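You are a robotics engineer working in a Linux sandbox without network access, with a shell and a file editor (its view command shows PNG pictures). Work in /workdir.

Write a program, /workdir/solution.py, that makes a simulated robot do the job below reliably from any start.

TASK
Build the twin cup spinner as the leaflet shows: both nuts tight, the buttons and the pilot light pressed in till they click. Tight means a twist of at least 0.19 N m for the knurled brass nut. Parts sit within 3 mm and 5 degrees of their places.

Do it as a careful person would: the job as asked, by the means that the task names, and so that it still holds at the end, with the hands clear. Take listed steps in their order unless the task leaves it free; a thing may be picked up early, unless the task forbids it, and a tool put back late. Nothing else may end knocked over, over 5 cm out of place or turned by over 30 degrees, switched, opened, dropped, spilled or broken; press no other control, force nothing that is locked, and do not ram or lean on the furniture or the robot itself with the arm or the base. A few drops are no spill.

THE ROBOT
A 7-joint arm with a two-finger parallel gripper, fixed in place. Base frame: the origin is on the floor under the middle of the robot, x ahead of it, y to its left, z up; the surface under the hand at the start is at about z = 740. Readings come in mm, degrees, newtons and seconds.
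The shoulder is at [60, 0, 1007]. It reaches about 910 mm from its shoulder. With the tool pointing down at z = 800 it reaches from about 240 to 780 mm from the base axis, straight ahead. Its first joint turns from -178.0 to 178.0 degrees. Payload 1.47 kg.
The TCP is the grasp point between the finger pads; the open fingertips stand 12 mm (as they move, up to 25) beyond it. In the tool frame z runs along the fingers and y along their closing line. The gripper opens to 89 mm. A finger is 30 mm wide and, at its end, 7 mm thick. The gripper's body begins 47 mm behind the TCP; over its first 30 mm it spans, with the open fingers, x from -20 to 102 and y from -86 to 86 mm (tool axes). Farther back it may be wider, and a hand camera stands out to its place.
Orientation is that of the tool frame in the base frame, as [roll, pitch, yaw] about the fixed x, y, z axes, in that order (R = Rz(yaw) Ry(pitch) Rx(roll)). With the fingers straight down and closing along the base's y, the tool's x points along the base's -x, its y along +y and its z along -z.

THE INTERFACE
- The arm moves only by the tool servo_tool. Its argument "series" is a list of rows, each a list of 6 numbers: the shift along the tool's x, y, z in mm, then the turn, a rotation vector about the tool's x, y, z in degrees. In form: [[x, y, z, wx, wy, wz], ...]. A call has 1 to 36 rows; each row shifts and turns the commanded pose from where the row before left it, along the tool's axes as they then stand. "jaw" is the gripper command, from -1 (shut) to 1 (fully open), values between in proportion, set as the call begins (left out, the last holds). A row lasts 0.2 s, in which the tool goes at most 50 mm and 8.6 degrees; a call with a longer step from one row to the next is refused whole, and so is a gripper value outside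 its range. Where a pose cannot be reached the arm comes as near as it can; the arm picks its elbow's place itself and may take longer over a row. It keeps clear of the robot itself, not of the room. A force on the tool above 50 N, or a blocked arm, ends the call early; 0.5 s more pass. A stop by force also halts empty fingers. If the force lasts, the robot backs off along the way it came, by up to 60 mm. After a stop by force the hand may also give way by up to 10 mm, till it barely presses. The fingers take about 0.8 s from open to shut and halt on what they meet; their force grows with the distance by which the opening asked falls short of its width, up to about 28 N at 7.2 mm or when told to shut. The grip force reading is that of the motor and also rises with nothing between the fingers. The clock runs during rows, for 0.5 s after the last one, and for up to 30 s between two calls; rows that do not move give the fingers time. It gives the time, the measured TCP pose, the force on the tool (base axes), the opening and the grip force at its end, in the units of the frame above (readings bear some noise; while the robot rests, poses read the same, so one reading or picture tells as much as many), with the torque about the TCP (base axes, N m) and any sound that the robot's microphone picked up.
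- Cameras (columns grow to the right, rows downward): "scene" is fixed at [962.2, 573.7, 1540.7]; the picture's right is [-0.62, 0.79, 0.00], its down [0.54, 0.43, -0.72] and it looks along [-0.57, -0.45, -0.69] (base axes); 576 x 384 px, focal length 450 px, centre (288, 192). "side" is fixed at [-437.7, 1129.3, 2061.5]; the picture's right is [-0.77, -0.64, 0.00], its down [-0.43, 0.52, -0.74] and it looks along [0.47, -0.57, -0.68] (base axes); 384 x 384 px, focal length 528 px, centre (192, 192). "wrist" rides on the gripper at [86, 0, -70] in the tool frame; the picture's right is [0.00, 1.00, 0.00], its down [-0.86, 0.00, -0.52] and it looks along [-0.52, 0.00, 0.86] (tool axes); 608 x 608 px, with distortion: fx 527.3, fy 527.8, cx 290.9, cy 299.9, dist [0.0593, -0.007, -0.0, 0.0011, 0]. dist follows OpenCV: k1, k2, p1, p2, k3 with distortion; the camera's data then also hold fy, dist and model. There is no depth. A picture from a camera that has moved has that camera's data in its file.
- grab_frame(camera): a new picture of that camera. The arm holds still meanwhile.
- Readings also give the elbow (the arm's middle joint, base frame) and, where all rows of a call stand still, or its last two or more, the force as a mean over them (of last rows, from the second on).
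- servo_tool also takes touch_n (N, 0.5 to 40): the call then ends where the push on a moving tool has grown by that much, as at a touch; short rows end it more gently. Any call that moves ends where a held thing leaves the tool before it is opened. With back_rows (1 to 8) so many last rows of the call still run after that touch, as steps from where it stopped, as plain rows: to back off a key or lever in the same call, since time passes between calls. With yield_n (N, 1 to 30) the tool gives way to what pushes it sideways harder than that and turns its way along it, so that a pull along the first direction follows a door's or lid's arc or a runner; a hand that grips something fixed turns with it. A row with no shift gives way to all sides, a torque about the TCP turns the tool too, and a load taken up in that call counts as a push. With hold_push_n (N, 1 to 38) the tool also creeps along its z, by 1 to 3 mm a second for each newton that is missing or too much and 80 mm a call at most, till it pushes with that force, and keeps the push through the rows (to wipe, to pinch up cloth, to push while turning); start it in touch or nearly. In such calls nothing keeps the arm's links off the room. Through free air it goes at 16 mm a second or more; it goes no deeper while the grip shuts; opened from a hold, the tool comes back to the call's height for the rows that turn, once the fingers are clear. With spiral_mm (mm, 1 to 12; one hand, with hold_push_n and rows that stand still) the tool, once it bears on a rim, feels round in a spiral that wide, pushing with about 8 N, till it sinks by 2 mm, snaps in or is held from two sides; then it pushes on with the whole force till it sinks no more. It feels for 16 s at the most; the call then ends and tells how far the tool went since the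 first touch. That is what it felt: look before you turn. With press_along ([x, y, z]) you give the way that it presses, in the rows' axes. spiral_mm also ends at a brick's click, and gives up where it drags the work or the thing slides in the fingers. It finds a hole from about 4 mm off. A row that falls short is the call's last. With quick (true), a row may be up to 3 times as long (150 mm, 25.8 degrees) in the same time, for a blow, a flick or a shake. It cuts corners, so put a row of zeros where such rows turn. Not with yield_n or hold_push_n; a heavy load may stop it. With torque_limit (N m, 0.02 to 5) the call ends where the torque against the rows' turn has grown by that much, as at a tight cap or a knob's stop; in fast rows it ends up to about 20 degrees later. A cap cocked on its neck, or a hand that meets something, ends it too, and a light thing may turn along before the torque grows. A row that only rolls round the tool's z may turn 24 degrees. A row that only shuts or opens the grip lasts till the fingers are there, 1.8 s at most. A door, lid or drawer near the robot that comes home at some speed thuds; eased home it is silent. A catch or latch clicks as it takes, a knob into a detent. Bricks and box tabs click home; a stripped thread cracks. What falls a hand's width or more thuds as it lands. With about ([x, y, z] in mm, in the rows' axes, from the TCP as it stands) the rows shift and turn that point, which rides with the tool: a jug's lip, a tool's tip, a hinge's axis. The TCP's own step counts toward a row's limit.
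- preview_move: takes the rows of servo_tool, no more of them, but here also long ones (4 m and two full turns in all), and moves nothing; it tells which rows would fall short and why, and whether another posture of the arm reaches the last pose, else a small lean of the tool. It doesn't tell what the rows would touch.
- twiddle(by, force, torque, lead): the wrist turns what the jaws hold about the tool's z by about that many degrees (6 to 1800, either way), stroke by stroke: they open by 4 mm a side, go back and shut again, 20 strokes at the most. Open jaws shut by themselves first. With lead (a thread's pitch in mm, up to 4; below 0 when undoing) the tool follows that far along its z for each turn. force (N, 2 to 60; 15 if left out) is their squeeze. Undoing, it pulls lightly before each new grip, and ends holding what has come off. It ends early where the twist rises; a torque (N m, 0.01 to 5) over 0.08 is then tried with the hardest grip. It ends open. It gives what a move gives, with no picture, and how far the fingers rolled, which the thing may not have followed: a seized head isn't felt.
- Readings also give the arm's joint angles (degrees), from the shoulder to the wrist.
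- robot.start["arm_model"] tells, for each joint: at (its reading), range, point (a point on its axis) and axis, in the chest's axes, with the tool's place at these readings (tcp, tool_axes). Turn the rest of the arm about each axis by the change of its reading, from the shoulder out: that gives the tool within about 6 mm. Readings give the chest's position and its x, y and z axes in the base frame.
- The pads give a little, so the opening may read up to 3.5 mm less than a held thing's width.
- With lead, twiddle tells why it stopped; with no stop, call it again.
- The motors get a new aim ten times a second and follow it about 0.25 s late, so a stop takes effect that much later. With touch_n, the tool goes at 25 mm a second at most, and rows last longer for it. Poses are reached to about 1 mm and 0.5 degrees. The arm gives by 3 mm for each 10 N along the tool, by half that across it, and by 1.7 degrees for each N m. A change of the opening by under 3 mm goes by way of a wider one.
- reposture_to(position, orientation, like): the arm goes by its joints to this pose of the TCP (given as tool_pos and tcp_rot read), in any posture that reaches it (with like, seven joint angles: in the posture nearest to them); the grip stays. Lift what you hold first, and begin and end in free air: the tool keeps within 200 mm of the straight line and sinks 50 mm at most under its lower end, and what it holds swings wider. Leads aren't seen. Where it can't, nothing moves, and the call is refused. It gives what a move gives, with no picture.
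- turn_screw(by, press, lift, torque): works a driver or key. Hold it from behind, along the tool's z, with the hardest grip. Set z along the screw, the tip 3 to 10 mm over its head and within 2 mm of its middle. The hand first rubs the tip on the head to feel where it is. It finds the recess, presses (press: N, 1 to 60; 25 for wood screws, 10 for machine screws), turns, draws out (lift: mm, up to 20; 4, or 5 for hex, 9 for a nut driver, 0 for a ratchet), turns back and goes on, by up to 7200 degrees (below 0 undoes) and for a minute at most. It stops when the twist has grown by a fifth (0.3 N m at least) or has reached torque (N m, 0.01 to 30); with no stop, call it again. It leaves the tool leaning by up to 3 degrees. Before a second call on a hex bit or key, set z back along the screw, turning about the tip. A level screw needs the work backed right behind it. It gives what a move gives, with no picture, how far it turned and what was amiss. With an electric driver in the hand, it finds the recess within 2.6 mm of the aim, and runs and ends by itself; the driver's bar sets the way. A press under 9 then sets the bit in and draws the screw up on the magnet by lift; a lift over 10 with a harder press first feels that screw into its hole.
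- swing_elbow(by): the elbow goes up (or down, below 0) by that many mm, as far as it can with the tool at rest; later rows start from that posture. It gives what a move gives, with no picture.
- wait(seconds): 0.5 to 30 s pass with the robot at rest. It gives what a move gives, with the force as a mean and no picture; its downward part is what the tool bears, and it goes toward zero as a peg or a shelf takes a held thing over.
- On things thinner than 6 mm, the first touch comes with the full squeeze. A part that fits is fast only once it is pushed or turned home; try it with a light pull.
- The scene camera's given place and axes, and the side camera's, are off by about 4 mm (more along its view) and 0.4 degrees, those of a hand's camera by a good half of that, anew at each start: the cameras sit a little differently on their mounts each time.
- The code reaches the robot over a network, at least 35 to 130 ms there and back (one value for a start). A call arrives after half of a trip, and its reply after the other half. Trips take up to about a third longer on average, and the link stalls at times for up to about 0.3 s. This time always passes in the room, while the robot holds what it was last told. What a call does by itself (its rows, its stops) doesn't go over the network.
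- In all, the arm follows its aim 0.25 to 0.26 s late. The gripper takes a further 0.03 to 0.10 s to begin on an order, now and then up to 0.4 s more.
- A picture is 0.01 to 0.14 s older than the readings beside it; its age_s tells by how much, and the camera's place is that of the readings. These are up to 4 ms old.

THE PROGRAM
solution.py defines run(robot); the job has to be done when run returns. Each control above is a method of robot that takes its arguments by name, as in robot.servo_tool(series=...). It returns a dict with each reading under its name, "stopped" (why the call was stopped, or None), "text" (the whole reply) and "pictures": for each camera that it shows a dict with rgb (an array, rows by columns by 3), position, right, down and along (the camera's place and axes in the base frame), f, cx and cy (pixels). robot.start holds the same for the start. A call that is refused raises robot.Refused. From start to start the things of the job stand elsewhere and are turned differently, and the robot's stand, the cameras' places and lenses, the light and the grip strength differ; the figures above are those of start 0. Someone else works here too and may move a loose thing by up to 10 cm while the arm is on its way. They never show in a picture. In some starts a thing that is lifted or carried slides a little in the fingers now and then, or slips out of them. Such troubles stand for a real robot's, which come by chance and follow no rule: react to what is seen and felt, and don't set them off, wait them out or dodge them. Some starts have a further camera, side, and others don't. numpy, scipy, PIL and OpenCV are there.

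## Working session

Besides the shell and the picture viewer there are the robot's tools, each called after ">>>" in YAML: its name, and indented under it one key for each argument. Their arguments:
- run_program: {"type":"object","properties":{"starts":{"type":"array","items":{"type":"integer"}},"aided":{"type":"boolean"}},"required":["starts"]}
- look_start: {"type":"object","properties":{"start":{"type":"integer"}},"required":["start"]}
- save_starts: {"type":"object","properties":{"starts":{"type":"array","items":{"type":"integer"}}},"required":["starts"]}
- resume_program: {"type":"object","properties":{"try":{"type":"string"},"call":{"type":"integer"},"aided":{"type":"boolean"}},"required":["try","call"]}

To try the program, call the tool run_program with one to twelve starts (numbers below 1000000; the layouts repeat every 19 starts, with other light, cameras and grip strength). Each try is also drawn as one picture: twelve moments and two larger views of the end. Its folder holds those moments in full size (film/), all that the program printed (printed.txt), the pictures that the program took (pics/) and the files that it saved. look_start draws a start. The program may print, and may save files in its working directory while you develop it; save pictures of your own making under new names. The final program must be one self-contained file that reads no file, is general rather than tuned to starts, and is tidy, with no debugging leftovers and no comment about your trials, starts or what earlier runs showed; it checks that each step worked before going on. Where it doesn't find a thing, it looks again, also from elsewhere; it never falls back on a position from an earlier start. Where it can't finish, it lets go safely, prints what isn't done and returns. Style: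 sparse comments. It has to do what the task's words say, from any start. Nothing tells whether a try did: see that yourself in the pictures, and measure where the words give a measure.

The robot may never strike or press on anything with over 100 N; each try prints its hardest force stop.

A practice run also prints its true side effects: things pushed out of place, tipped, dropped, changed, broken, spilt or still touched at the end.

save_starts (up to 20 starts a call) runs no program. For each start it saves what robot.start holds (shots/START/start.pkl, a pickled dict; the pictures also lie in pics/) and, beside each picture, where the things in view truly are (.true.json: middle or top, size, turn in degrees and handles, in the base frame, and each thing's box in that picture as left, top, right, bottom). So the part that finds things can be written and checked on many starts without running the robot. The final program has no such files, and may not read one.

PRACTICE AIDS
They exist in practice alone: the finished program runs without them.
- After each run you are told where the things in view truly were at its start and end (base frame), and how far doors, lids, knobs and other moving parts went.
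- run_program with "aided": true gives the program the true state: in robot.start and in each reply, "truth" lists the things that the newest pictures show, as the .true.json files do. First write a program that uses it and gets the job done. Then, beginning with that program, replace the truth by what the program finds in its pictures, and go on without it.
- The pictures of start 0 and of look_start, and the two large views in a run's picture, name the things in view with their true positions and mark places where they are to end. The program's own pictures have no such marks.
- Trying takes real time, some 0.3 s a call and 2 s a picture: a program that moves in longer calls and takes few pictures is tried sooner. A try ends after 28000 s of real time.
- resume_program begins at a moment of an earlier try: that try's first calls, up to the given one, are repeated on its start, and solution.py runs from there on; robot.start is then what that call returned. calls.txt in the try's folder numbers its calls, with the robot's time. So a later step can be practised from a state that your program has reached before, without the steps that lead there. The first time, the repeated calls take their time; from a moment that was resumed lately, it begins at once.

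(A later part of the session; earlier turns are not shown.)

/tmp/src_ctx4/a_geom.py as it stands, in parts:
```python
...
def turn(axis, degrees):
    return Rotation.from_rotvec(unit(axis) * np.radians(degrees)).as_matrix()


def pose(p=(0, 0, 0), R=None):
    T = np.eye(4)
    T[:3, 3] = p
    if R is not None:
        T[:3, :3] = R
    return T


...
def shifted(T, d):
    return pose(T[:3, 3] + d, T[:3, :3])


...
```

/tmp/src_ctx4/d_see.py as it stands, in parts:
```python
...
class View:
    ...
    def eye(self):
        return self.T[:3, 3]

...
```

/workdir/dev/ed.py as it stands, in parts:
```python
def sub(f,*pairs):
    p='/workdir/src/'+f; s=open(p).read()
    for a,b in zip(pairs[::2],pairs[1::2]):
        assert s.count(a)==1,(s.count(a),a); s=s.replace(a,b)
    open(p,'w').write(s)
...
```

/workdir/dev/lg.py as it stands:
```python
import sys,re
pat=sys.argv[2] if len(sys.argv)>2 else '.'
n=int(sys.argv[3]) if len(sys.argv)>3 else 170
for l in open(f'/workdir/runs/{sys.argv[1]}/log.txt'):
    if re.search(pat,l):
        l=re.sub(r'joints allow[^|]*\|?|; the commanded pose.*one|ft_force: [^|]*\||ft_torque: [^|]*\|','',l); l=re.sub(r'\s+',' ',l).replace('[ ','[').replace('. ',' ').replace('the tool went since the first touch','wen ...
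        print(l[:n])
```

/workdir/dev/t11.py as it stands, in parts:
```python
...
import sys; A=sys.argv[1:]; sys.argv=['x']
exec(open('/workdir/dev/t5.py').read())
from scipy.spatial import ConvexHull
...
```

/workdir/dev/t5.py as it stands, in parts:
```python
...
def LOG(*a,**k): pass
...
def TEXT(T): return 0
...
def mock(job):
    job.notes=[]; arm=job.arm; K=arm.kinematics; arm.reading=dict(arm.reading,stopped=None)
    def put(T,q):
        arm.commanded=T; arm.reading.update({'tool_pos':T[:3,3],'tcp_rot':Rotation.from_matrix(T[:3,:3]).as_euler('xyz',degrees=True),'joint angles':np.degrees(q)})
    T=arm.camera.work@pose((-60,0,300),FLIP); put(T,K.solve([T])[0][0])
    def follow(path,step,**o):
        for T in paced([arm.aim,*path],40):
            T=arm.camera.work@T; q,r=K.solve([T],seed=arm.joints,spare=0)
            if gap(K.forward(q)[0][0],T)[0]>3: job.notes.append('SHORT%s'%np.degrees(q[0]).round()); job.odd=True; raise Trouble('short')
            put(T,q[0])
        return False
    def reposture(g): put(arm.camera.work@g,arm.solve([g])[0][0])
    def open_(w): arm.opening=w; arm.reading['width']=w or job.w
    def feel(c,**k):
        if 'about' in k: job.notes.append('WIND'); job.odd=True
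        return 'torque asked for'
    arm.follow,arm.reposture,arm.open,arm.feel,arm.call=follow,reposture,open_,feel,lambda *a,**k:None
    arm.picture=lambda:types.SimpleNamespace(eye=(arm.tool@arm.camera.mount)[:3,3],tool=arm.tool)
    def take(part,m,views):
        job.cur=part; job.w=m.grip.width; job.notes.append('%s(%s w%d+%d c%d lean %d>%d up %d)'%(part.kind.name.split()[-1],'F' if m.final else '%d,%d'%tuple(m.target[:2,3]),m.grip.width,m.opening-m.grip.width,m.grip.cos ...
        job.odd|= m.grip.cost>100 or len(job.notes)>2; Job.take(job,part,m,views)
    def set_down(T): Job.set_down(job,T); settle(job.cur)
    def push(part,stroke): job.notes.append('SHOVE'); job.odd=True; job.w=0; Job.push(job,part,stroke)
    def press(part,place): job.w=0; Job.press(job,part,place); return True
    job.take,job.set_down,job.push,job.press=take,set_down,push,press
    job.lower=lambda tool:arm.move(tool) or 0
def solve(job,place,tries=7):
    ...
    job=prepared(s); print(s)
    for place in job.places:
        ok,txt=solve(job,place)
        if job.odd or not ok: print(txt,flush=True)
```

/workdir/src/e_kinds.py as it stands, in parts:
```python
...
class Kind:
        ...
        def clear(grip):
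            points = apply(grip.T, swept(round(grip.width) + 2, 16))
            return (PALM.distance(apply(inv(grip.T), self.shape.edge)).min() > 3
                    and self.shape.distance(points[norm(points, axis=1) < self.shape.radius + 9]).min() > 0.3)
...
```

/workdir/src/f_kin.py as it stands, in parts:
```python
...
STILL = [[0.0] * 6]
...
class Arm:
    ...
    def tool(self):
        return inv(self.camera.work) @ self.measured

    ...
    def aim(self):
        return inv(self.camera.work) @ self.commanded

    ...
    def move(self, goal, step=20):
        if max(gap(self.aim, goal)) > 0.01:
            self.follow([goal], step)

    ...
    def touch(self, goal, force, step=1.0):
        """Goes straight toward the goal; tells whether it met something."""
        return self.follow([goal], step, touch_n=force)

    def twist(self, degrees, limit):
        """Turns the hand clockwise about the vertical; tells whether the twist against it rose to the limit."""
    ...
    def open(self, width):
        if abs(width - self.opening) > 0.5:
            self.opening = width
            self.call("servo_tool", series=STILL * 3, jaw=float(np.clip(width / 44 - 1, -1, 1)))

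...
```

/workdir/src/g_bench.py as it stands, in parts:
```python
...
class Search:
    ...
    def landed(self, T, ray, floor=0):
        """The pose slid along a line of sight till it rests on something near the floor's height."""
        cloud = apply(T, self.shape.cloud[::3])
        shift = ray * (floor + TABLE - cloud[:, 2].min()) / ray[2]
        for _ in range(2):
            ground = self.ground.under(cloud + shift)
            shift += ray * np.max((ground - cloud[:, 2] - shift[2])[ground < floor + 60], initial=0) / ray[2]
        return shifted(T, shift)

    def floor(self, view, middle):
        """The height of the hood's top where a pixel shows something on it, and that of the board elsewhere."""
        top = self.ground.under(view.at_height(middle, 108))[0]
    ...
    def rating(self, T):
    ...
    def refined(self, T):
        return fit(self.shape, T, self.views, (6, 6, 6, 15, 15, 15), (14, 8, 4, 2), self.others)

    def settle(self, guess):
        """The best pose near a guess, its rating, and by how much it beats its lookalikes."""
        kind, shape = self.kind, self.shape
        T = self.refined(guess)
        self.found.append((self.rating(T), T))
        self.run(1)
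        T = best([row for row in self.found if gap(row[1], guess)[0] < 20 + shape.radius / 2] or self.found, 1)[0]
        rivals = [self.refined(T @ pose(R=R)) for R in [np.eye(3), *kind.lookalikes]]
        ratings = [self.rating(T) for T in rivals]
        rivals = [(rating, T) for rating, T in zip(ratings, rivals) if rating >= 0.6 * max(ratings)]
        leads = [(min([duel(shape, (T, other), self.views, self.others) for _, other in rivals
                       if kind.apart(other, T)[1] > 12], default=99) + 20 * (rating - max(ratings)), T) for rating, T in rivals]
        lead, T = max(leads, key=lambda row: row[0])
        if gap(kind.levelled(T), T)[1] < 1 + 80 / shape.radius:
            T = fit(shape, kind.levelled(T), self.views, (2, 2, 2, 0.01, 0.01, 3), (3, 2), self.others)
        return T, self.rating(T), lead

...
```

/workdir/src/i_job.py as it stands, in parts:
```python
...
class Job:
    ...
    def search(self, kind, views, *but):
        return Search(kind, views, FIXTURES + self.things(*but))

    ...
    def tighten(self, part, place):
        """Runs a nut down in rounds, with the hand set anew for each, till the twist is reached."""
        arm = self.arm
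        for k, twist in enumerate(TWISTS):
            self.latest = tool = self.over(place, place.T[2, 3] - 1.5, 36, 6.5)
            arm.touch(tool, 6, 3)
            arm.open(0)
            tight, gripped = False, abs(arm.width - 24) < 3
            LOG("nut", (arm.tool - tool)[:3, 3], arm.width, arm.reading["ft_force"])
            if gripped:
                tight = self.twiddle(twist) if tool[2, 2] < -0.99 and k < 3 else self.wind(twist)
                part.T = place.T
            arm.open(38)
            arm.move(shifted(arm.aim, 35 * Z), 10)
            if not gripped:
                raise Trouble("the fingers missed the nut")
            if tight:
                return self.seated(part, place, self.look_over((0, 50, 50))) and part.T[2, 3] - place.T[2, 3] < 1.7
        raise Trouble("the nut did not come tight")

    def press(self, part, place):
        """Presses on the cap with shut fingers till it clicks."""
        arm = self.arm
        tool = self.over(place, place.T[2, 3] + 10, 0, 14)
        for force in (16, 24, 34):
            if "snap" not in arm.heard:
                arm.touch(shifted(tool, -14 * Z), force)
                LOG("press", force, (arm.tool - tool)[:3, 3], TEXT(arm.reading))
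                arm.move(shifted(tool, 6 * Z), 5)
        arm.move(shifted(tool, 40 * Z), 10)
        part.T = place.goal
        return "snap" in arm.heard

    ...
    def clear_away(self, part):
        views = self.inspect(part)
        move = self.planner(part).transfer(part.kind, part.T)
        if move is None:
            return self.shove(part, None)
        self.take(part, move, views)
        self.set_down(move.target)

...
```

```bash
cd /workdir && export OMP_NUM_THREADS=1 OPENBLAS_NUM_THREADS=1 && python3 - <<'E'
exec(open('dev/ed.py').read())
sub('g_bench.py','''        rivals = [self.refined(T @ pose(R=R)) for R in [np.eye(3), *kind.lookalikes]]
        ratings = [self.rating(T) for T in rivals]
''','''        for _ in range(2):
            rivals = [self.refined(T @ pose(R=R)) for R in [np.eye(3), *kind.lookalikes]]
            ratings = [self.rating(T) for T in rivals]
            if ratings[0] == max(ratings):
                break
            T = rivals[np.argmax(ratings)]
''')
sub('i_job.py','''            if gripped:
                tight =''','''            if gripped:
                arm.feel("servo_tool", series=STILL * 5, hold_push_n=6, press_along=(-tool[2, :3]).tolist())
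                tight =''',
'''                arm.touch(shifted(tool, -14 * Z), force)
                LOG("press", force, (arm.tool - tool)[:3, 3], TEXT(arm.reading))
                arm.move(shifted(tool, 6 * Z), 5)
''','''                arm.move(shifted(tool, 10 * Z), 5)
                arm.touch(shifted(tool, -14 * Z), force)
                LOG("press", force, (arm.tool - tool)[:3, 3], TEXT(arm.reading))
''')
s=open('dev/t5.py').read()
s=s.replace("    arm.picture=","    def twist(d,l): job.notes.append('WIND'); job.odd=True; follow([pose(arm.aim[:3,3],turn(Z,-a)@arm.aim[:3,:3]) for a in np.linspace(0,d,9)[1:]],9); return True\n    arm.twist=twist\n    arm.picture=")
s=s.replace("    for place in job.places:\n","    for p in job.parts:\n        if p.precarious: job.notes.clear(); job.odd=0; job.clear_away(p); print('  early',job.notes)\n    for place in job.places:\n")
open('dev/t5.py','w').write(s)
E
(python3 dev/t5.py 11 1 > /tmp/t5a 2>&1 &) ; python3 dev/t5.py 14 16 ; sleep 5; cat /tmp/t5a; python3 build.py dev; (nohup python3 dev/t11.py x 20 30 54 88 250 253 16 57 162 243 245 > /tmp/drops2 2>&1 &)
```

```text
14
   motor [ 94 422  26] tilt 0: motor(-170,485 w46+18 c0 lean 30>30 up 0) motor(-160,365 w46+18 c0 lean 15>15 up 0) motor(F w46+18 c16 lean 15>15 up 0) 3s
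** nut [-137   55    7] tilt 0: nut(-70,245 w25+18 c5 lean 0>0 up 0) nut(F w25+18 c5 lean 15>15 up 0) <the nut did not go in> nut(F w25+18 c5 lean 15>15 up 0) <the nut did not go in> nut(F w25+18 c5 lean 15>15 up 0) <the nut did not go in> nut(F w25+18 c5 lean 15>15 up 0) <the nut did not go in> nut(F w25+18 c5 lean 15>15 up 0) <the nut did not go in> nut(F w25+18 c5 lean 15>15 up 0) <the nut did not go in> 15s
** nut [-135  318    7] tilt 0: nut(F w25+18 c0 lean 0>0 up 0) <the nut did not go in> nut(F w25+18 c0 lean 0>0 up 0) <the nut did not go in> nut(F w25+18 c0 lean 0>0 up 0) <the nut did not go in> nut(F w25+18 c0 lean 0>0 up 0) <the nut did not go in> nut(F w25+18 c0 lean 0>0 up 0) <the nut did not go in> nut(F w25+18 c0 lean 0>0 up 0) <the nut did not go in> nut(F w25+18 c0 lean 0>0 up 0) <the nut did not go in> 18s
16
   hood [-116  507   15] tilt 90: SHOVE SHOVE hood(-100,555 w3+18 c120 lean 60>30 up 180) hood(-115,540 w53+18 c40 lean 30>60 up 90) hood(F w53+18 c0 lean 60>30 up 0) 16s
** nut [ 59 353   7] tilt 0: nut(F w25+18 c0 lean 0>0 up 0) <the nut did not go in> nut(F w25+18 c0 lean 0>0 up 0) <the nut did not go in> nut(F w25+18 c0 lean 0>0 up 0) <the nut did not go in> nut(F w25+18 c0 lean 0>0 up 0) <the nut did not go in> nut(F w25+18 c0 lean 0>0 up 0) <the nut did not go in> nut(F w25+18 c0 lean 0>0 up 0) <the nut did not go in> nut(F w25+18 c0 lean 0>0 up 0) <the nut did not go in> 21s
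** nut [-221  140    0] tilt 90: nut(-5,290 w25+10 c15 lean 61>15 up 15) nut(F w25+18 c0 lean 0>0 up 0) <the nut did not go in> nut(F w25+18 c0 lean 0>0 up 0) <the nut did not go in> nut(F w25+18 c0 lean 0>0 up 0) <the nut did not go in> nut(F w25+18 c0 lean 0>0 up 0) <the nut did not go in> nut(F w25+18 c0 lean 0>0 up 0) <the nut did not go in> nut(F w25+18 c0 lean 0>0 up 0) <the nut did not go in> 21s
11
   motor [-106  452   14] tilt 180: motor(-130,-225 w20+18 c60 lean 60>30 up 90) motor(-130,-225 w20+18 c60 lean 60>30 up 0) motor(F w46+18 c16 lean 30>30 up 0) 2s
** nut [148 297   3] tilt 0: nut(-130,-225 w25+18 c10 lean 45>45 up 0) nut(F w25+18 c5 lean 15>15 up 0) <the nut did not go in> nut(F w25+18 c5 lean 15>15 up 0) <the nut did not go in> nut(F w25+18 c5 lean 15>15 up 0) <the nut did not go in> nut(F w25+18 c5 lean 15>15 up 0) <the nut did not go in> nut(F w25+18 c5 lean 15>15 up 0) <the nut did not go in> nut(F w25+18 c5 lean 15>15 up 0) <the nut did not go in> 18s
** nut [-195  454   -5] tilt 0: nut(F w25+18 c0 lean 0>0 up 0) <the nut did not go in> nut(F w25+18 c0 lean 0>0 up 0) <the nut did not go in> nut(F w25+18 c0 lean 0>0 up 0) <the nut did not go in> nut(F w25+18 c0 lean 0>0 up 0) <the nut did not go in> nut(F w25+18 c0 lean 0>0 up 0) <the nut did not go in> nut(F w25+18 c0 lean 0>0 up 0) <the nut did not go in> nut(F w25+18 c0 lean 0>0 up 0) <the nut did not go in> 10s
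1
** nut [-210   10   -2] tilt 32: nut(-5,335 w25+18 c10 lean 14>45 up 0) nut(F w25+18 c0 lean 0>0 up 0) <the nut did not go in> nut(F w25+18 c0 lean 0>0 up 0) <the nut did not go in> nut(F w25+18 c0 lean 0>0 up 0) <the nut did not go in> nut(F w25+18 c0 lean 0>0 up 0) <the nut did not go in> nut(F w25+18 c0 lean 0>0 up 0) <the nut did not go in> nut(F w25+18 c0 lean 0>0 up 0) <the nut did not go in> 20s
** nut [-214  332    0] tilt 89: nut(-5,335 w25+18 c15 lean 15>60 up 15) nut(F w25+18 c0 lean 0>0 up 0) <the nut did not go in> nut(F w25+18 c0 lean 0>0 up 0) <the nut did not go in> nut(F w25+18 c0 lean 0>0 up 0) <the nut did not go in> nut(F w25+18 c0 lean 0>0 up 0) <the nut did not go in> nut(F w25+18 c0 lean 0>0 up 0) <the nut did not go in> nut(F w25+18 c0 lean 0>0 up 0) <the nut did not go in> 24s
1948 lines
```

```bash
cd /workdir && export OMP_NUM_THREADS=1 OPENBLAS_NUM_THREADS=1 && sed -i 's/job.lower=lambda tool:arm.move(tool) or 0/job.lower=lambda tool:arm.move(shifted(tool,PROUD.get(job.held.kind,0)*(tool[2,3]>100)*Z)) or 0/' dev/t5.py && python3 dev/t5.py 14 11 | cut -c1-250
```

```text
14
   motor [ 94 422  26] tilt 0: motor(-170,485 w46+18 c0 lean 30>30 up 0) motor(-160,365 w46+18 c0 lean 15>15 up 0) motor(F w46+18 c16 lean 15>15 up 0) 4s
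   nut [-137   55    7] tilt 0: nut(-70,245 w25+18 c5 lean 0>0 up 0) nut(F w25+18 c5 lean 15>15 up 0) WIND 4s
11
   motor [-106  452   14] tilt 180: motor(-130,-225 w20+18 c60 lean 60>30 up 90) motor(-130,-225 w20+18 c60 lean 60>30 up 0) motor(F w46+18 c16 lean 30>30 up 0) 2s
   nut [148 297   3] tilt 0: nut(-130,-225 w25+18 c10 lean 45>45 up 0) nut(F w25+18 c5 lean 15>15 up 0) WIND 4s
```

>>> run_program:
  starts: [14,1,4,5,6,7,8,13]

```text
start 14: the program ran to its end; ended at 1838 s after 975 calls; force stops 0; side effects: none; picture: runs/014_start14/film.png
truly, at the start (base frame, mm): motor hood middle [373.0, 631.0, 801.0], turned 137.0 degrees; gear motor middle [292.0, 818.0, 778.0], turned 63.0 degrees; spacer tube middle [198.0, 665.0, 799.0], turned -45.0 degrees; roller post middle [396.0, 354.0, 775.0], turned -45.0 degrees; roller middle [622.0, 276.0, 766.0], turned -119.0 degrees; roller middle [665.0, 233.0, 766.0], turned -119.0 degrees; drip pan middle [561.0, 202.0, 760.0], turned 39.0 degrees; orange foam arm middle [792.0, 318.0, 782.0], turned 135.0 degrees; gear motor middle [147.0, 760.0, 766.0], turned 119.0 degrees; spacer tube middle [240.0, 622.0, 799.0], turned -45.0 degrees; roller post middle [445.0, 304.0, 775.0], turned -45.0 degrees; roller middle [707.0, 191.0, 766.0], turned -119.0 degrees; roller middle [750.0, 148.0, 766.0], turned -119.0 degrees; drip pan middle [618.0, 106.0, 760.0], turned -156.0 degrees; orange foam arm middle [735.0, 262.0, 782.0], turned 135.0 degrees; knurled brass nut middle [203.0, 582.0, 759.0], turned -33.0 degrees
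truly, at the end (base frame, mm): motor hood middle [436.0, 541.0, 807.0], turned -45.0 degrees; gear motor middle [419.0, 498.0, 814.0], turned -45.0 degrees; spacer tube middle [376.0, 481.0, 805.0], turned -77.0 degrees; roller post middle [562.0, 474.0, 781.0], turned -45.0 degrees; roller middle [570.0, 482.0, 799.0], turned -134.0 degrees; roller middle [554.0, 466.0, 799.0], turned -136.0 degrees; drip pan middle [615.0, 422.0, 766.0], turned -45.0 degrees; orange foam arm middle [505.0, 411.0, 815.0], turned 134.0 degrees; gear motor middle [478.0, 558.0, 814.0], turned -45.0 degrees; spacer tube middle [495.0, 600.0, 805.0], turned -61.0 degrees; roller post middle [502.0, 414.0, 781.0], turned -45.0 degrees; roller middle [510.0, 422.0, 799.0], turned -148.0 degrees; roller middle [494.0, 407.0, 799.0], turned -136.0 degrees; drip pan middle [554.0, 363.0, 766.0], turned 135.0 degrees; orange foam arm middle [565.0, 471.0, 815.0], turned 135.0 degrees; knurled brass nut middle [376.0, 481.0, 863.0], turned -59.0 degrees
The spinner is built.

start 1: the program ran to its end; ended at 2197 s after 1173 calls; force stops 0; side effects: none; picture: runs/014_start1/film.png
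truly, at the start (base frame, mm): motor hood middle [500.0, 168.0, 801.0], turned -90.0 degrees; gear motor middle [614.0, 311.0, 778.0], turned -70.0 degrees; spacer tube middle [410.0, 330.0, 799.0], turned -90.0 degrees; roller post middle [330.0, -30.0, 775.0], turned -90.0 degrees; roller middle [435.0, -245.0, 766.0], turned -168.0 degrees; roller middle [435.0, -305.0, 766.0], turned -168.0 degrees; drip pan middle [286.0, -227.0, 759.0], turned -89.0 degrees; orange foam arm middle [585.0, -335.0, 782.0], turned 90.0 degrees; gear motor middle [337.0, 421.0, 766.0], turned 162.0 degrees; spacer tube middle [410.0, 270.0, 799.0], turned -90.0 degrees; roller post middle [330.0, -100.0, 775.0], turned -90.0 degrees; roller middle [435.0, -365.0, 766.0], turned -168.0 degrees; roller middle [435.0, -425.0, 766.0], turned -168.0 degrees; drip pan middle [376.0, -502.0, 755.0], turned -19.0 degrees; orange foam arm middle [505.0, -335.0, 782.0], turned 90.0 degrees; knurled brass nut middle [276.0, 281.0, 753.0], turned 86.0 degrees
truly, at the end (base frame, mm): motor hood middle [491.0, 74.0, 807.0], turned -90.0 degrees; gear motor middle [532.0, 56.0, 814.0], turned -89.0 degrees; spacer tube middle [406.0, 75.0, 805.0], turned -140.0 degrees; roller post middle [532.0, -61.0, 781.0], turned -90.0 degrees; roller middle [544.0, -62.0, 799.0], turned 0.0 degrees; roller middle [521.0, -62.0, 799.0], turned 5.0 degrees; drip pan middle [533.0, -136.0, 766.0], turned 90.0 degrees; orange foam arm middle [449.0, -67.0, 815.0], turned 89.0 degrees; gear motor middle [448.0, 57.0, 814.0], turned -90.0 degrees; spacer tube middle [574.0, 74.0, 805.0], turned -120.0 degrees; roller post middle [448.0, -62.0, 781.0], turned -90.0 degrees; roller middle [460.0, -62.0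, 799.0], turned 5.0 degrees; roller middle [437.0, -62.0, 799.0], turned 177.0 degrees; drip pan middle [448.0, -136.0, 766.0], turned -90.0 degrees; orange foam arm middle [532.0, -66.0, 815.0], turned 90.0 degrees; knurled brass nut middle [406.0, 74.0, 863.0], turned -58.0 degrees
Trying again: the motor has moved
Trying again: stopped in row 7: the held thing left the tool; the commanded pose is now the measured one
Trying again: the held thing left the tool; the commanded pose is now the measured one
The spinner is built.

start 4: the program ran to its end; ended at 1825 s after 950 calls; force stops 0; side effects: none; picture: runs/014_start4/film.png
truly, at the start (base frame, mm): motor hood middle [199.0, 578.0, 801.0], turned -45.0 degrees; gear motor middle [65.0, 794.0, 763.0], turned -129.0 degrees; spacer tube middle [21.0, 629.0, 799.0], turned -45.0 degrees; roller post middle [219.0, 318.0, 775.0], turned -45.0 degrees; roller middle [445.0, 240.0, 766.0], turned -121.0 degrees; roller middle [488.0, 198.0, 766.0], turned -121.0 degrees; drip pan middle [361.0, 151.0, 760.0], turned 92.0 degrees; orange foam arm middle [615.0, 283.0, 782.0], turned 135.0 degrees; gear motor middle [16.0, 713.0, 772.0], turned -129.0 degrees; spacer tube middle [64.0, 587.0, 799.0], turned -45.0 degrees; roller post middle [269.0, 269.0, 775.0], turned -45.0 degrees; roller middle [530.0, 156.0, 766.0], turned -121.0 degrees; roller middle [573.0, 113.0, 766.0], turned -122.0 degrees; drip pan middle [526.0, -10.0, 758.0], turned -84.0 degrees; orange foam arm middle [559.0, 226.0, 782.0], turned 135.0 degrees; knurled brass nut middle [-110.0, 612.0, 747.0], turned -58.0 degrees
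truly, at the end (base frame, mm): motor hood middle [259.0, 505.0, 807.0], turned -45.0 degrees; gear motor middle [242.0, 462.0, 814.0], turned -44.0 degrees; spacer tube middle [199.0, 444.0, 805.0], turned -88.0 degrees; roller post middle [384.0, 439.0, 781.0], turned 135.0 degrees; roller middle [393.0, 446.0, 799.0], turned 46.0 degrees; roller middle [377.0, 430.0, 799.0], turned -136.0 degrees; drip pan middle [437.0, 386.0, 766.0], turned 135.0 degrees; orange foam arm middle [328.0, 376.0, 815.0], turned 134.0 degrees; gear motor middle [300.0, 522.0, 814.0], turned -45.0 degrees; spacer tube middle [318.0, 564.0, 805.0], turned -74.0 degrees; roller post middle [325.0, 379.0, 781.0], turned -45.0 degrees; roller middle [334.0, 386.0, 799.0], turned 48.0 degrees; roller middle [317.0, 371.0, 799.0], turned 48.0 degrees; drip pan middle [378.0, 327.0, 766.0], turned 135.0 degrees; orange foam arm middle [388.0, 435.0, 815.0], turned 135.0 degrees; knurled brass nut middle [199.0, 445.0, 863.0], turned -107.0 degrees
The spinner is built.

start 5: the program ran to its end; ended at 1741 s after 895 calls; force stops 0; side effects: none; picture: runs/014_start5/film.png
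truly, at the start (base frame, mm): motor hood middle [524.0, 218.0, 801.0], turned -94.0 degrees; gear motor middle [604.0, 354.0, 778.0], turned -176.0 degrees; spacer tube middle [410.0, 380.0, 799.0], turned -90.0 degrees; roller post middle [330.0, 20.0, 775.0], turned -90.0 degrees; roller middle [435.0, -195.0, 766.0], turned -168.0 degrees; roller middle [435.0, -255.0, 766.0], turned -168.0 degrees; drip pan middle [318.0, -189.0, 760.0], turned 6.0 degrees; orange foam arm middle [585.0, -285.0, 782.0], turned 90.0 degrees; gear motor middle [339.0, 450.0, 766.0], turned 21.0 degrees; spacer tube middle [410.0, 320.0, 799.0], turned -90.0 degrees; roller post middle [330.0, -50.0, 775.0], turned -90.0 degrees; roller middle [435.0, -315.0, 766.0], turned -168.0 degrees; roller middle [435.0, -375.0, 766.0], turned -168.0 degrees; drip pan middle [363.0, -369.0, 760.0], turned 141.0 degrees; orange foam arm middle [505.0, -285.0, 782.0], turned 90.0 degrees; knurled brass nut middle [531.0, 460.0, 747.0], turned 140.0 degrees
truly, at the end (base frame, mm): motor hood middle [490.0, 124.0, 807.0], turned -90.0 degrees; gear motor middle [532.0, 106.0, 814.0], turned -90.0 degrees; spacer tube middle [406.0, 124.0, 805.0], turned -137.0 degrees; roller post middle [533.0, -12.0, 781.0], turned -90.0 degrees; roller middle [544.0, -12.0, 799.0], turned 179.0 degrees; roller middle [521.0, -13.0, 799.0], turned 179.0 degrees; drip pan middle [533.0, -85.0, 766.0], turned -90.0 degrees; orange foam arm middle [448.0, -16.0, 815.0], turned 89.0 degrees; gear motor middle [448.0, 106.0, 814.0], turned -90.0 degrees; spacer tube middle [574.0, 124.0, 805.0], turned -121.0 degrees; roller post middle [448.0, -12.0, 781.0], turned -90.0 degrees; roller middle [459.0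, -12.0, 799.0], turned 161.0 degrees; roller middle [437.0, -12.0, 799.0], turned 179.0 degrees; drip pan middle [448.0, -87.0, 766.0], turned 90.0 degrees; orange foam arm middle [533.0, -16.0, 815.0], turned 91.0 degrees; knurled brass nut middle [406.0, 124.0, 863.0], turned 85.0 degrees
The spinner is built.

start 6: the program ran to its end; ended at 1895 s after 936 calls; force stops 0; side effects: none; picture: runs/014_start6/film.png
truly, at the start (base frame, mm): motor hood middle [270.0, 578.0, 801.0], turned -45.0 degrees; gear motor middle [349.0, 747.0, 766.0], turned 28.0 degrees; spacer tube middle [92.0, 629.0, 799.0], turned -45.0 degrees; roller post middle [290.0, 318.0, 775.0], turned -45.0 degrees; roller middle [516.0, 240.0, 766.0], turned -126.0 degrees; roller middle [559.0, 198.0, 766.0], turned -126.0 degrees; drip pan middle [375.0, 197.0, 760.0], turned -11.0 degrees; orange foam arm middle [686.0, 283.0, 782.0], turned 135.0 degrees; gear motor middle [-10.0, 639.0, 763.0], turned -136.0 degrees; spacer tube middle [134.0, 587.0, 799.0], turned -45.0 degrees; roller post middle [339.0, 269.0, 775.0], turned -45.0 degrees; roller middle [601.0, 156.0, 766.0], turned -126.0 degrees; roller middle [643.0, 113.0, 766.0], turned -126.0 degrees; drip pan middle [588.0, -18.0, 758.0], turned -17.0 degrees; orange foam arm middle [629.0, 226.0, 782.0], turned 135.0 degrees; knurled brass nut middle [167.0, 371.0, 750.0], turned 116.0 degrees
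truly, at the end (base frame, mm): motor hood middle [330.0, 506.0, 807.0], turned -45.0 degrees; gear motor middle [372.0, 522.0, 814.0], turned -45.0 degrees; spacer tube middle [270.0, 446.0, 805.0], turned -91.0 degrees; roller post middle [456.0, 439.0, 781.0], turned -45.0 degrees; roller middle [464.0, 447.0, 799.0], turned 46.0 degrees; roller middle [448.0, 431.0, 799.0], turned 73.0 degrees; drip pan middle [508.0, 387.0, 766.0], turned -45.0 degrees; orange foam arm middle [400.0, 376.0, 815.0], turned 136.0 degrees; gear motor middle [313.0, 463.0, 814.0], turned -45.0 degrees; spacer tube middle [389.0, 565.0, 805.0], turned -61.0 degrees; roller post middle [396.0, 379.0, 781.0], turned -45.0 degrees; roller middle [405.0, 387.0, 799.0], turned 160.0 degrees; roller middle [389.0, 371.0, 799.0], turned -139.0 degrees; drip pan middle [448.0, 328.0, 766.0], turned -45.0 degrees; orange foam arm middle [459.0, 436.0, 815.0], turned 135.0 degrees; knurled brass nut middle [270.0, 445.0, 863.0], turned -60.0 degrees
The spinner is built.

start 7: the program ran to its end; ended at 1741 s after 937 calls; force stops 0; side effects: none; picture: runs/014_start7/film.png
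truly, at the start (base frame, mm): motor hood middle [270.0, 508.0, 801.0], turned -45.0 degrees; gear motor middle [57.0, 657.0, 766.0], turned -167.0 degrees; spacer tube middle [92.0, 559.0, 799.0], turned -45.0 degrees; roller post middle [290.0, 247.0, 775.0], turned -45.0 degrees; roller middle [516.0, 170.0, 766.0], turned -125.0 degrees; roller middle [559.0, 127.0, 766.0], turned -125.0 degrees; drip pan middle [396.0, 134.0, 760.0], turned -41.0 degrees; orange foam arm middle [686.0, 212.0, 782.0], turned 135.0 degrees; gear motor middle [343.0, 679.0, 766.0], turned -120.0 degrees; spacer tube middle [134.0, 516.0, 799.0], turned -45.0 degrees; roller post middle [339.0, 198.0, 775.0], turned -45.0 degrees; roller middle [601.0, 85.0, 766.0], turned -125.0 degrees; roller middle [643.0, 42.0, 766.0], turned -125.0 degrees; drip pan middle [580.0, -17.0, 760.0], turned -66.0 degrees; orange foam arm middle [629.0, 156.0, 782.0], turned 135.0 degrees; knurled brass nut middle [246.0, 607.0, 759.0], turned -163.0 degrees
truly, at the end (base frame, mm): motor hood middle [330.0, 435.0, 807.0], turned -45.0 degrees; gear motor middle [312.0, 392.0, 814.0], turned -45.0 degrees; spacer tube middle [270.0, 375.0, 805.0], turned -92.0 degrees; roller post middle [456.0, 368.0, 781.0], turned -45.0 degrees; roller middle [464.0, 376.0, 799.0], turned -144.0 degrees; roller middle [447.0, 360.0, 799.0], turned -135.0 degrees; drip pan middle [508.0, 316.0, 766.0], turned -45.0 degrees; orange foam arm middle [399.0, 305.0, 815.0], turned 135.0 degrees; gear motor middle [372.0, 451.0, 814.0], turned -45.0 degrees; spacer tube middle [389.0, 494.0, 805.0], turned -61.0 degrees; roller post middle [396.0, 308.0, 781.0], turned -45.0 degrees; roller middle [405.0,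 316.0, 799.0], turned 48.0 degrees; roller middle [388.0, 300.0, 799.0], turned 49.0 degrees; drip pan middle [448.0, 257.0, 766.0], turned -45.0 degrees; orange foam arm middle [459.0, 364.0, 815.0], turned 135.0 degrees; knurled brass nut middle [389.0, 494.0, 863.0], turned 170.0 degrees
The spinner is built.

start 8: the program ran to its end; ended at 1793 s after 916 calls; force stops 0; side effects: none; picture: runs/014_start8/film.png
truly, at the start (base frame, mm): motor hood middle [463.0, 331.0, 801.0], turned 83.0 degrees; gear motor middle [533.0, 452.0, 778.0], turned 23.0 degrees; spacer tube middle [410.0, 480.0, 799.0], turned -90.0 degrees; roller post middle [330.0, 120.0, 775.0], turned -90.0 degrees; roller middle [435.0, -95.0, 766.0], turned -162.0 degrees; roller middle [435.0, -155.0, 766.0], turned -162.0 degrees; drip pan middle [372.0, -346.0, 755.0], turned 156.0 degrees; orange foam arm middle [585.0, -185.0, 782.0], turned 90.0 degrees; gear motor middle [409.0, 559.0, 766.0], turned -141.0 degrees; spacer tube middle [410.0, 420.0, 799.0], turned -90.0 degrees; roller post middle [330.0, 50.0, 775.0], turned -90.0 degrees; roller middle [435.0, -215.0, 766.0], turned -162.0 degrees; roller middle [435.0, -275.0, 766.0], turned -162.0 degrees; drip pan middle [487.0, -350.0, 754.0], turned -168.0 degrees; orange foam arm middle [505.0, -185.0, 782.0], turned 90.0 degrees; knurled brass nut middle [450.0, 480.0, 759.0], turned 79.0 degrees
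truly, at the end (base frame, mm): motor hood middle [491.0, 224.0, 807.0], turned -90.0 degrees; gear motor middle [532.0, 206.0, 814.0], turned -89.0 degrees; spacer tube middle [406.0, 225.0, 805.0], turned -146.0 degrees; roller post middle [532.0, 88.0, 781.0], turned 90.0 degrees; roller middle [544.0, 88.0, 799.0], turned 156.0 degrees; roller middle [521.0, 89.0, 799.0], turned 179.0 degrees; drip pan middle [448.0, 15.0, 766.0], turned -90.0 degrees; orange foam arm middle [449.0, 85.0, 815.0], turned 91.0 degrees; gear motor middle [448.0, 206.0, 814.0], turned -90.0 degrees; spacer tube middle [574.0, 224.0, 805.0], turned -127.0 degrees; roller post middle [448.0, 88.0, 781.0], turned -90.0 degrees; roller middle [460.0, 89.0, 799.0], turned 174.0 degrees; roller middle [437.0, 88.0, 799.0], turned 179.0 degrees; drip pan middle [531.0, 13.0, 766.0], turned -90.0 degrees; orange foam arm middle [532.0, 84.0, 815.0], turned 91.0 degrees; knurled brass nut middle [574.0, 224.0, 863.0], turned 41.0 degrees
solution.py:1809: UserWarning: Gimbal lock detected. Setting third angle to zero since it is not possible to uniquely determine all angles.
  views = self.inspect(part)
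The spinner is built.

start 13: the program ran to its end; ended at 1685 s after 872 calls; force stops 0; side effects: none; picture: runs/014_start13/film.png
truly, at the start (base frame, mm): motor hood middle [299.0, 780.0, 798.0], turned -74.0 degrees; gear motor middle [68.0, 710.0, 766.0], turned 55.0 degrees; spacer tube middle [92.0, 629.0, 799.0], turned -45.0 degrees; roller post middle [290.0, 318.0, 775.0], turned -45.0 degrees; roller middle [516.0, 240.0, 766.0], turned -123.0 degrees; roller middle [559.0, 198.0, 766.0], turned -123.0 degrees; drip pan middle [409.0, 202.0, 760.0], turned 139.0 degrees; orange foam arm middle [686.0, 283.0, 782.0], turned 135.0 degrees; gear motor middle [180.0, 545.0, 778.0], turned 73.0 degrees; spacer tube middle [134.0, 587.0, 799.0], turned -45.0 degrees; roller post middle [339.0, 269.0, 775.0], turned -45.0 degrees; roller middle [601.0, 156.0, 766.0], turned -123.0 degrees; roller middle [643.0, 113.0, 766.0], turned -123.0 degrees; drip pan middle [576.0, 59.0, 760.0], turned -90.0 degrees; orange foam arm middle [629.0, 226.0, 782.0], turned 135.0 degrees; knurled brass nut middle [-40.0, 593.0, 747.0], turned -65.0 degrees
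truly, at the end (base frame, mm): motor hood middle [330.0, 506.0, 807.0], turned -45.0 degrees; gear motor middle [312.0, 463.0, 814.0], turned -45.0 degrees; spacer tube middle [270.0, 445.0, 805.0], turned -90.0 degrees; roller post middle [456.0, 439.0, 781.0], turned -45.0 degrees; roller middle [464.0, 446.0, 799.0], turned 46.0 degrees; roller middle [448.0, 430.0, 799.0], turned 70.0 degrees; drip pan middle [507.0, 386.0, 766.0], turned 135.0 degrees; orange foam arm middle [399.0, 376.0, 815.0], turned 134.0 degrees; gear motor middle [372.0, 522.0, 814.0], turned -45.0 degrees; spacer tube middle [389.0, 565.0, 805.0], turned -77.0 degrees; roller post middle [396.0, 379.0, 781.0], turned -45.0 degrees; roller middle [404.0, 387.0, 799.0], turned -157.0 degrees; roller middle [388.0, 370.0, 799.0], turned -136.0 degrees; drip pan middle [448.0, 327.0, 766.0], turned 135.0 degrees; orange foam arm middle [459.0, 436.0, 815.0], turned 135.0 degrees; knurled brass nut middle [270.0, 446.0, 863.0], turned -149.0 degrees
The spinner is built.
```

```bash
cd /workdir && cat > dev/rep.py <<'E'
import sys,re,glob,collections
worst=collections.defaultdict(lambda:[0,0,1])
for d in sorted(glob.glob(f'/workdir/runs/{sys.argv[1]}_*')):
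    L=open(d+'/log.txt').read(); out=[]
    for l in L.split('\n'):
        m=re.search(r'\] (placed|audit) ([a-z ]+) \[.*?\] \[\s*([\d.]+)\s+([\d.]+)\s*\] ([\d.]+)',l)
        if m:
            w=worst[m[1]+' '+m[2]]; w[0]=max(w[0],float(m[3])); w[1]=max(w[1],float(m[4])); w[2]=min(w[2],float(m[5]))
            if m[2]=='nut': out.append('z'+l.split('[')[2].split(']')[0].split()[-1]+' |')
        if '] twiddle' in l: out.append('T%s/%s%s'%(re.search(r'rolled: (\d+)',l)[1],re.search(r'strokes: (\d+)',l)[1],'!' if 'asked' in l else '?'+l[-10:] if 'stopped' in l else ''))
        if '] wind' in l and ('stopped' in l or 'wind 9' in l): out.append('W'+l.split()[2]+('!' if 'stopped' in l else ''))
        if '] board' in l:
            a,b=map(float,l.split(']')[-1].split()); out.append('b%.2f'%(a/b))
        if '] press' in l: out.append('P'+l.split()[2]+('s' if 'snap' in l else ''))
        if '] spiral' in l: out.append('spiral')
        if 'TROUBLE' in l: out.append('<%s>'%l.split('TROUBLE')[1][:25])
        if 'heard' in l and '!!' in l and 'snap' not in l: out.append(re.search(r'heard: ([^|]*)',l)[1].strip())
    print(d.split('/')[-1],L.strip().split('\n')[-1].split(']')[0],' '.join(out))
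print({k:v for k,v in worst.items()})
E
python3 dev/rep.py 014; python3 dev/lg.py 014_start1 . 160 | grep -B5 -A3 TROUBLE; cut -c1-220 /tmp/drops2
```

```text
014_start1 [1173|2824s < the motor has moved > b1.00 < stopped in row 7: the he> b1.00 T1060/7 T1060/7 T192/5! b1.00 z-0.03 | T1100/7 T1051/8! b1.03 z-0.13 | P16s P16s P16s spiral spiral < the held thing left the > b1.04 b1.04
014_start13 [872|2444s T1070/7 T1070/7 T404/5! b1.00 z-0.17 | T1060/7 T1060/7 T287/5! b1.00 z0.09 | P16s P16s P16s b1.00
014_start14 [975|3101s spiral spiral W9 W5! b1.04 z1.5 | spiral T1090/7 T1041/8! b1.06 z-0.38 | spiral P16s spiral P16s spiral P16s b1.02
014_start4 [950|2705s spiral T1070/7 T1070/7 T47/2! b1.07 z-0. | spiral T1050/7 T1050/7 T153/4! b1.04 z-0.06 | P16s P16s P16s spiral spiral b1.05
014_start5 [895|2620s spiral T1060/7 T1060/7 T257/4! b1.01 z-0.32 | T1060/7 T1060/7 T163/4! b1.01 z-0.53 | P16s P16s P16s spiral b1.02
014_start6 [936|2581s T1070/7 T1070/7 T409/8 W0! b1.04 z0.1 | T1060/7 T1060/7 T496/8! b1.00 z-0.07 | P16s P16s P16s b1.03
014_start7 [937|2562s T1080/7 T1080/7 T11/2! b1.00 z-0.04 | spiral T1050/7 T1050/7 T220/4! b1.04 z-0.41 | P16s P16s P16s spiral b1.02
014_start8 [916|2549s spiral T1090/7 T1090/7 T27/2! b1.00 z-0.33 | T1050/7 T1050/7 T95/3! b1.01 z-0.37 | P16s P16s P16s b1.09
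{'placed motor': [1.08, 1.31, 0.56], 'placed spacer tube': [1.26, 0.37, 0.5], 'placed hood': [1.25, 0.44, 0.79], 'placed nut': [1.51, 0.9, 0.73], 'placed roller post': [1.52, 1.31, 0.79], 'placed roller': [1.57, 1.23, 0.47], 'audit roller post': [0.77, 1.36, 0.34], 'audit roller': [1.38, 1.33, 0.33], 'placed drip pan': [1.75, 1.27, 0.51], 'placed foam arm': [1.34, 0.73, 0.46], 'audit drip pan': [1.3, 1.82, 0.28], 'audit foam arm': [1.48, 0.96, 0.65]}
[125|522s] placed motor [0.1 -0.57 0.3 ] [0.65 0.2 ] 0.67 [31] 
[125|522s] ==== place 1 motor robot time 208.60 [-1.4, 6.1, 0.9, 122.8, 18.4, 52.9, -102.0] 
[133|537s] inspect motor [-152.4 470.6 14.2 0 0 161.9] 0.58 33.42 [32, 33] 
[133|537s] plan motor True [-155.6 471.6 43.7 -180 30 161.9] [-42 102.7 91.5 180 30 -90 ] 46 64.00 16.00 
[137|544s] pregrasp [-0 0 0 0 0 0.] 0.02 [34] 
[137|544s] TROUBLE the motor has moved 
[155|570s] board [0.1 0.1 0 0 -0 -0 ] 0.74 0.74 
[155|571s] ==== place 1 motor robot time 256.20 [-39.1, -43.0, -1.0, 167.2, 61.3, 46.1, -100.3] 
[163|586s] inspect motor [-151.2 469.7 15.2 -175.6 -8.6 174 ] 0.01 1.05 [39, 40] 
--
[181|615s] plan motor True [-78 527.5 43.9 -180 30 161.4] [-42 102.7 91.5 180 30 -90 ] 46 64.00 16.00 
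[185|620s] pregrasp [-0.1 -0.1 -0.3 0 -0.1 -0.1] 0.88 [47] 
[187|624s] closed 45.80 46 [0 -0.2 0.2 0 -0.1 -0.1] [0.1, 0.1, 0.6] 
[190|631s] inhand [0 -0.3 -0 ] [0.01 0.18 0.25] 0.78 45.80 [48] 
[191|635s] !! servo_tool width: 0.1 | stopped in row 7: the held thing left the tool 
[191|635s] TROUBLE stopped in row 7: the held thing left the tool 
[205|655s] board [0.1 -0 0 0 -0 -0 ] 0.78 0.78 
[218|675s] spot motor [((0.57), [-55.0, 618.0, 11.0])] 
[218|675s] ==== place 1 motor robot time 349.50 [51.1, 47.1, -2.6, 38.4, 2.0, 94.4, 26.1] 
--
[906|2538s] plan drip pan True [-134.9 -339.5 28.8 180 0 -60.1] [42 -86 34.7 180 0 -90 ] 54 72.00 0.00 
[910|2542s] pregrasp [-0 0.1 0.1 0 0 -0 ] 0.64 [167] 
[912|2545s] closed 53.80 54 [0.6 0 0.4 -0.1 -0 0 ] [-0.7, -0.2, -0.1] 
[915|2550s] inhand [0 0.1 0.1] [0.47 0.11 -0.13] 0.48 53.80 [168] 
[917|2554s] !! reposture_to width: 0.1 | stopped: the held thing left the tool 
[917|2554s] TROUBLE the held thing left the tool 
[933|2567s] board [0.1 0.3 0 -0 -0 -0 ] 0.75 0.72 
[933|2568s] audit roller post [0.25 0.19 0.17] [0.36 1.36] 0.56 True [169, 170, 171, 172] 
[933|2568s] audit roller post [0.47 -0.12 0.18] [0.51 0.55] 0.46 True [169, 170, 171, 172] 
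20 L16    hood [-14 342  27] tilt 89: SHOVE SHOVE SHOVE hood(0,270 w3+18 c120 lean 60>30 up 180) hood(0,270 w53+18 c40 lean 45>45 up 90) hood(F w53+18 c5 lean 45>45 up 0) 11s
30 L2 ** hood [ -5 236  27] tilt 90: SHOVE SHOVE SHOVE SHOVE SHOVE SHOVE SHOVE SHOVE 12s
54 L5 ** hood [ 41 261  27] tilt 90: SHOVE SHOVE SHOVE SHOVE SHOVE SHOVE SHOVE SHOVE 21s
88 L9 ** hood [ -4 224  27] tilt 89: SHOVE SHOVE SHOVE SHOVE SHOVE SHOVE SHOVE SHOVE 51s
250 L7    hood [ 11 206  32] tilt 89: SHOVE hood(-100,555 w3+18 c120 lean 60>30 up 180) hood(-140,340 w53+18 c40 lean 45>45 up 90) hood(F w53+18 c0 lean 60>30 up 0) 5s
253 L11 ** hood [ 28 255  32] tilt 89: SHOVE SHOVE SHOVE SHOVE SHOVE SHOVE SHOVE <there is no way to take the hood> 50s
16 L10    button [-116   98   14] tilt 89: SHOVE button(-140,300 w21+18 c9 lean 15>15 up 90) button(-140,300 w21+18 c130 lean 60>30 up 0) button(F w21+18 c0 lean 0>0 up 0) 28s
57 L1    roller post [-33  33  11] tilt 90: SHOVE post(10,290 w42+18 c18 lean 0>0 up 90) post(F w42+18 c30 lean 60>30 up 0) 5s
162 L10 ** motor [163 237  27] tilt 46: <there is no way to take the motor> 8s
243 L17 ** pilot light [11 72 14] tilt 89: <there is no way to take the pilot light> 12s
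245 L18    pilot light [-37 162  12] tilt 90: SHOVE light(-5,295 w17+10 c137 lean 16>15 up 90) light(-5,295 w17+18 c9 lean 60>15 up 15) light(F w17+18 c0 lean 0>0 up 0) 27s
```

```bash
cd /workdir && grep -n "wind\|\] nut\|placed nut\|lower\|\] spiral" runs/014_start14/log.txt | awk -F'[[|]' '$2>=340 && $2<=520' | sed 's/joints allow[^]]*]//; s/  */ /g' | cut -c1-230; grep "wind" runs/014_start6/log.txt | cut -c1-300
```

```text
90:[341|1333s] wind 3 [ 83.79 123.88 131.92] ft_force: [0.3, 0.6, 6.3] | ft_torque: [0.09, 0.08, 0.02] | width: 24.1 | 
91:[345|1395s] wind 4 [ 83.65 124.45 131.92] ft_force: [-1.0, -0.3, 5.4] | ft_torque: [-0.01, 0.03, 0.05] | width: 25.1 | 
92:[349|1468s] wind 5 [ 84.07 124.02 132.02] ft_force: [0.4, 0.1, 3.8] | ft_torque: [-0.02, 0.12, 0.12] | width: 24.8 | 
93:[353|1540s] wind 6 [ 83.93 124.31 132.12] ft_force: [-0.6, -1.1, 4.5] | ft_torque: [0.1, 0.1, 0.07] | width: 24.7 | 
94:[357|1616s] wind 7 [ 83.65 124.45 131.92] ft_force: [-0.2, -0.7, 7.5] | ft_torque: [-0.03, 0.14, 0.09] | width: 23.9 | 
95:[361|1696s] wind 8 [ 84. 124.1 131.92] ft_force: [0.0, 1.5, 5.2] | ft_torque: [0.13, 0.03, 0.1] | width: 24.1 | 
96:[365|1772s] wind 9 [ 83.58 124.66 131.92] ft_force: [-1.9, -2.5, 5.6] | ft_torque: [0.15, 0.23, 0.06] | width: 24.4 | 
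97:[373|1789s] nut [-0.05 -0.11 -1.17] 25.00 [-1.1, 1.0, 0.8] 
98:[378|1848s] wind 0 [ 83.93 124.02 132.12] ft_force: [-1.2, -0.6, 6.3] | ft_torque: [-0.09, 0.03, 0.05] | width: 24.4 | 
99:[382|1915s] wind 1 [ 84. 123.81 132.32] ft_force: [3.0, 2.5, 6.1] | ft_torque: [-0.11, 0.08, 0.13] | width: 24.3 | 
100:[386|1984s] wind 2 [ 84. 124.24 132.02] ft_force: [-0.7, -0.3, 7.0] | ft_torque: [-0.02, 0.03, 0.09] | width: 24.6 | 
101:[390|2045s] wind 3 [ 84.14 123.39 132.22] ft_force: [1.7, 3.5, 5.8] | ft_torque: [-0.16, -0.02, 0.04] | width: 24.7 | 
102:[394|2096s] wind 4 [ 84.57 123.39 132.22] ft_force: [2.4, 2.0, 4.1] | ft_torque: [-0.11, -0.02, 0.06] | width: 25.0 | 
104:[398|2154s] wind 5 [ 84.57 123.95 132.32] ft_force: [0.6, 1.4, 0.8] | ft_torque: [-0.06, 0.04, 0.02] | width: 24.1 | | stopped in row 14: the torque grew by the amount asked; the commanded pose is now the measured one 
106:[414|2178s] placed nut [-0.02 -0.22 1.5 ] [1.51 0.9 ] 0.80 [68, 69, 70, 71]
114:[444|2229s] lower [ 0.3 -0.12 13.16] [-0.4, 0.9, -0.3] True 
116:[445|2250s] spiral [-0.7 -0.26 5.46] ft_force: [0.1, 0.5, 1.1] | mean force: [-0.15, -0.67, 4.58] | ft_torque: [0.02, -0.01, 0.0] | width: 24.2 | | the tool went since the first touch: [-0.3, -0.4, -0.3] | stopped in row 10: i
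117:[460|2260s] nut [0.7 0.11 0.81] 24.50 [0.8, -0.2, 1.2] 
119:[477|2360s] nut [ 0.06 -0.25 -0.19] 24.80 [-0.2, 0.6, 0.7] 
123:[494|2491s] placed nut [-0.17 -0.3 -0.38] [0.51 0.26] 0.84 [77, 78, 79, 80]
131:[519|2526s] lower [-0.57 -0.6 6.12] [1.3, -1.3, -0.1] True 
133:[520|2542s] spiral [-1.21 -0.95 1.22] ft_force: [2.0, 1.3, -0.3] | mean force: [1.22, -1.82, 5.26] | ft_torque: [0.0, -0.05, 0.0] | width: 17.0 | | the tool went since the first touch: [-0.5, -1.0, 0.4] | stopped in row 10: it
[428|1493s] wind 0 [ 84.02 124.01 129.52] ft_force: [-0.8, -0.4, 0.1] | ft_torque: [0.02, 0.01, -0.08] | width: 24.4 | joints allow a turn about the tool's z of: [220.0, -160.0] | stopped in row 5: the torque grew by the amount asked; the commanded pose is now the measured one 
```

```bash
cd /workdir && for s in 1 13 14 4 5 6 7 8; do grep "\] twiddle" runs/014_start$s/log.txt | sed -E 's/.*twiddle \[ *[-0-9.]+ +[-0-9.]+ +([0-9.]+) *\] ([-0-9.]+) .*mean force: \[[^,]*,[^,]*, ([-0-9.]+)\].*/\1(j3 \2,F \3)/' | tr '\n' ' '; echo; done; grep -h "hold_push" runs/00[1-9]*/solution.py runs/010*/solution.py | sort | uniq -c | cut -c1-200; grep -h "\] nut\|twiddle" runs/00[1-9]*/{log,printed}.txt 2>/dev/null | sed 's/joints allow[^]]*]//; s/  */ /g; s/ft_force[^|]*|//; s/ft_torque[^|]*|//' | cut -c1-170 | head -24
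```

```text
130.6(j3 -15.30,F -0.02) 131.6(j3 -15.00,F -0.13) 132.6(j3 -1.40,F -0.14) 131.79(j3 58.40,F 0.05) 132.09(j3 38.50,F 0.14) 
132.14(j3 -14.80,F -0.2) 130.64(j3 -14.90,F 0.01) 131.94(j3 11.70,F 0.12) 131.86(j3 11.30,F -0.14) 132.96(j3 11.50,F 0.06) 134.36(j3 8.90,F -0.11) 
131.55(j3 -42.70,F 0.29) 130.25(j3 -27.90,F -0.2) 
132.02(j3 -10.60,F -0.16) 131.72(j3 -10.70,F 0.21) 133.32(j3 5.20,F 0.16) 130.63(j3 20.80,F 0.24) 131.83(j3 21.70,F 0.11) 133.23(j3 17.50,F -0.05) 
130.03(j3 -14.80,F -0.01) 132.73(j3 -14.00,F -0.09) 133.63(j3 0.80,F 0.04) 130.23(j3 25.30,F -0.07) 130.73(j3 24.40,F -0.04) 133.73(j3 1.70,F -0.24) 
130.52(j3 -14.70,F -0.08) 130.42(j3 -14.90,F 0.17) 133.42(j3 -31.30,F -0.47) 132.32(j3 11.70,F -0.05) 132.32(j3 11.30,F -0.05) 134.52(j3 30.40,F 0.04) 
131.37(j3 -12.10,F 0.09) 131.27(j3 -12.00,F -0.08) 134.36(j3 -1.30,F -0.09) 130.88(j3 24.30,F 0.18) 131.58(j3 27.80,F -0.04) 133.48(j3 12.10,F 0.0) 
131.57(j3 -22.40,F 0.09) 129.77(j3 -22.50,F -0.06) 132.67(j3 5.60,F 0.15) 130.96(j3 18.80,F -0.02) 131.76(j3 19.40,F -0.06) 133.36(j3 10.80,F 0.18) 
      5             arm.feel("servo_tool", series=[[0.0] * 6] * 10, hold_push_n=20, spiral_mm=2,
      5             arm.feel("servo_tool", series=[[0.0] * 6] * 10, hold_push_n=6, spiral_mm=3,
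      5             arm.feel("servo_tool", series=[[0.0] * 6] * 5, hold_push_n=6)
```

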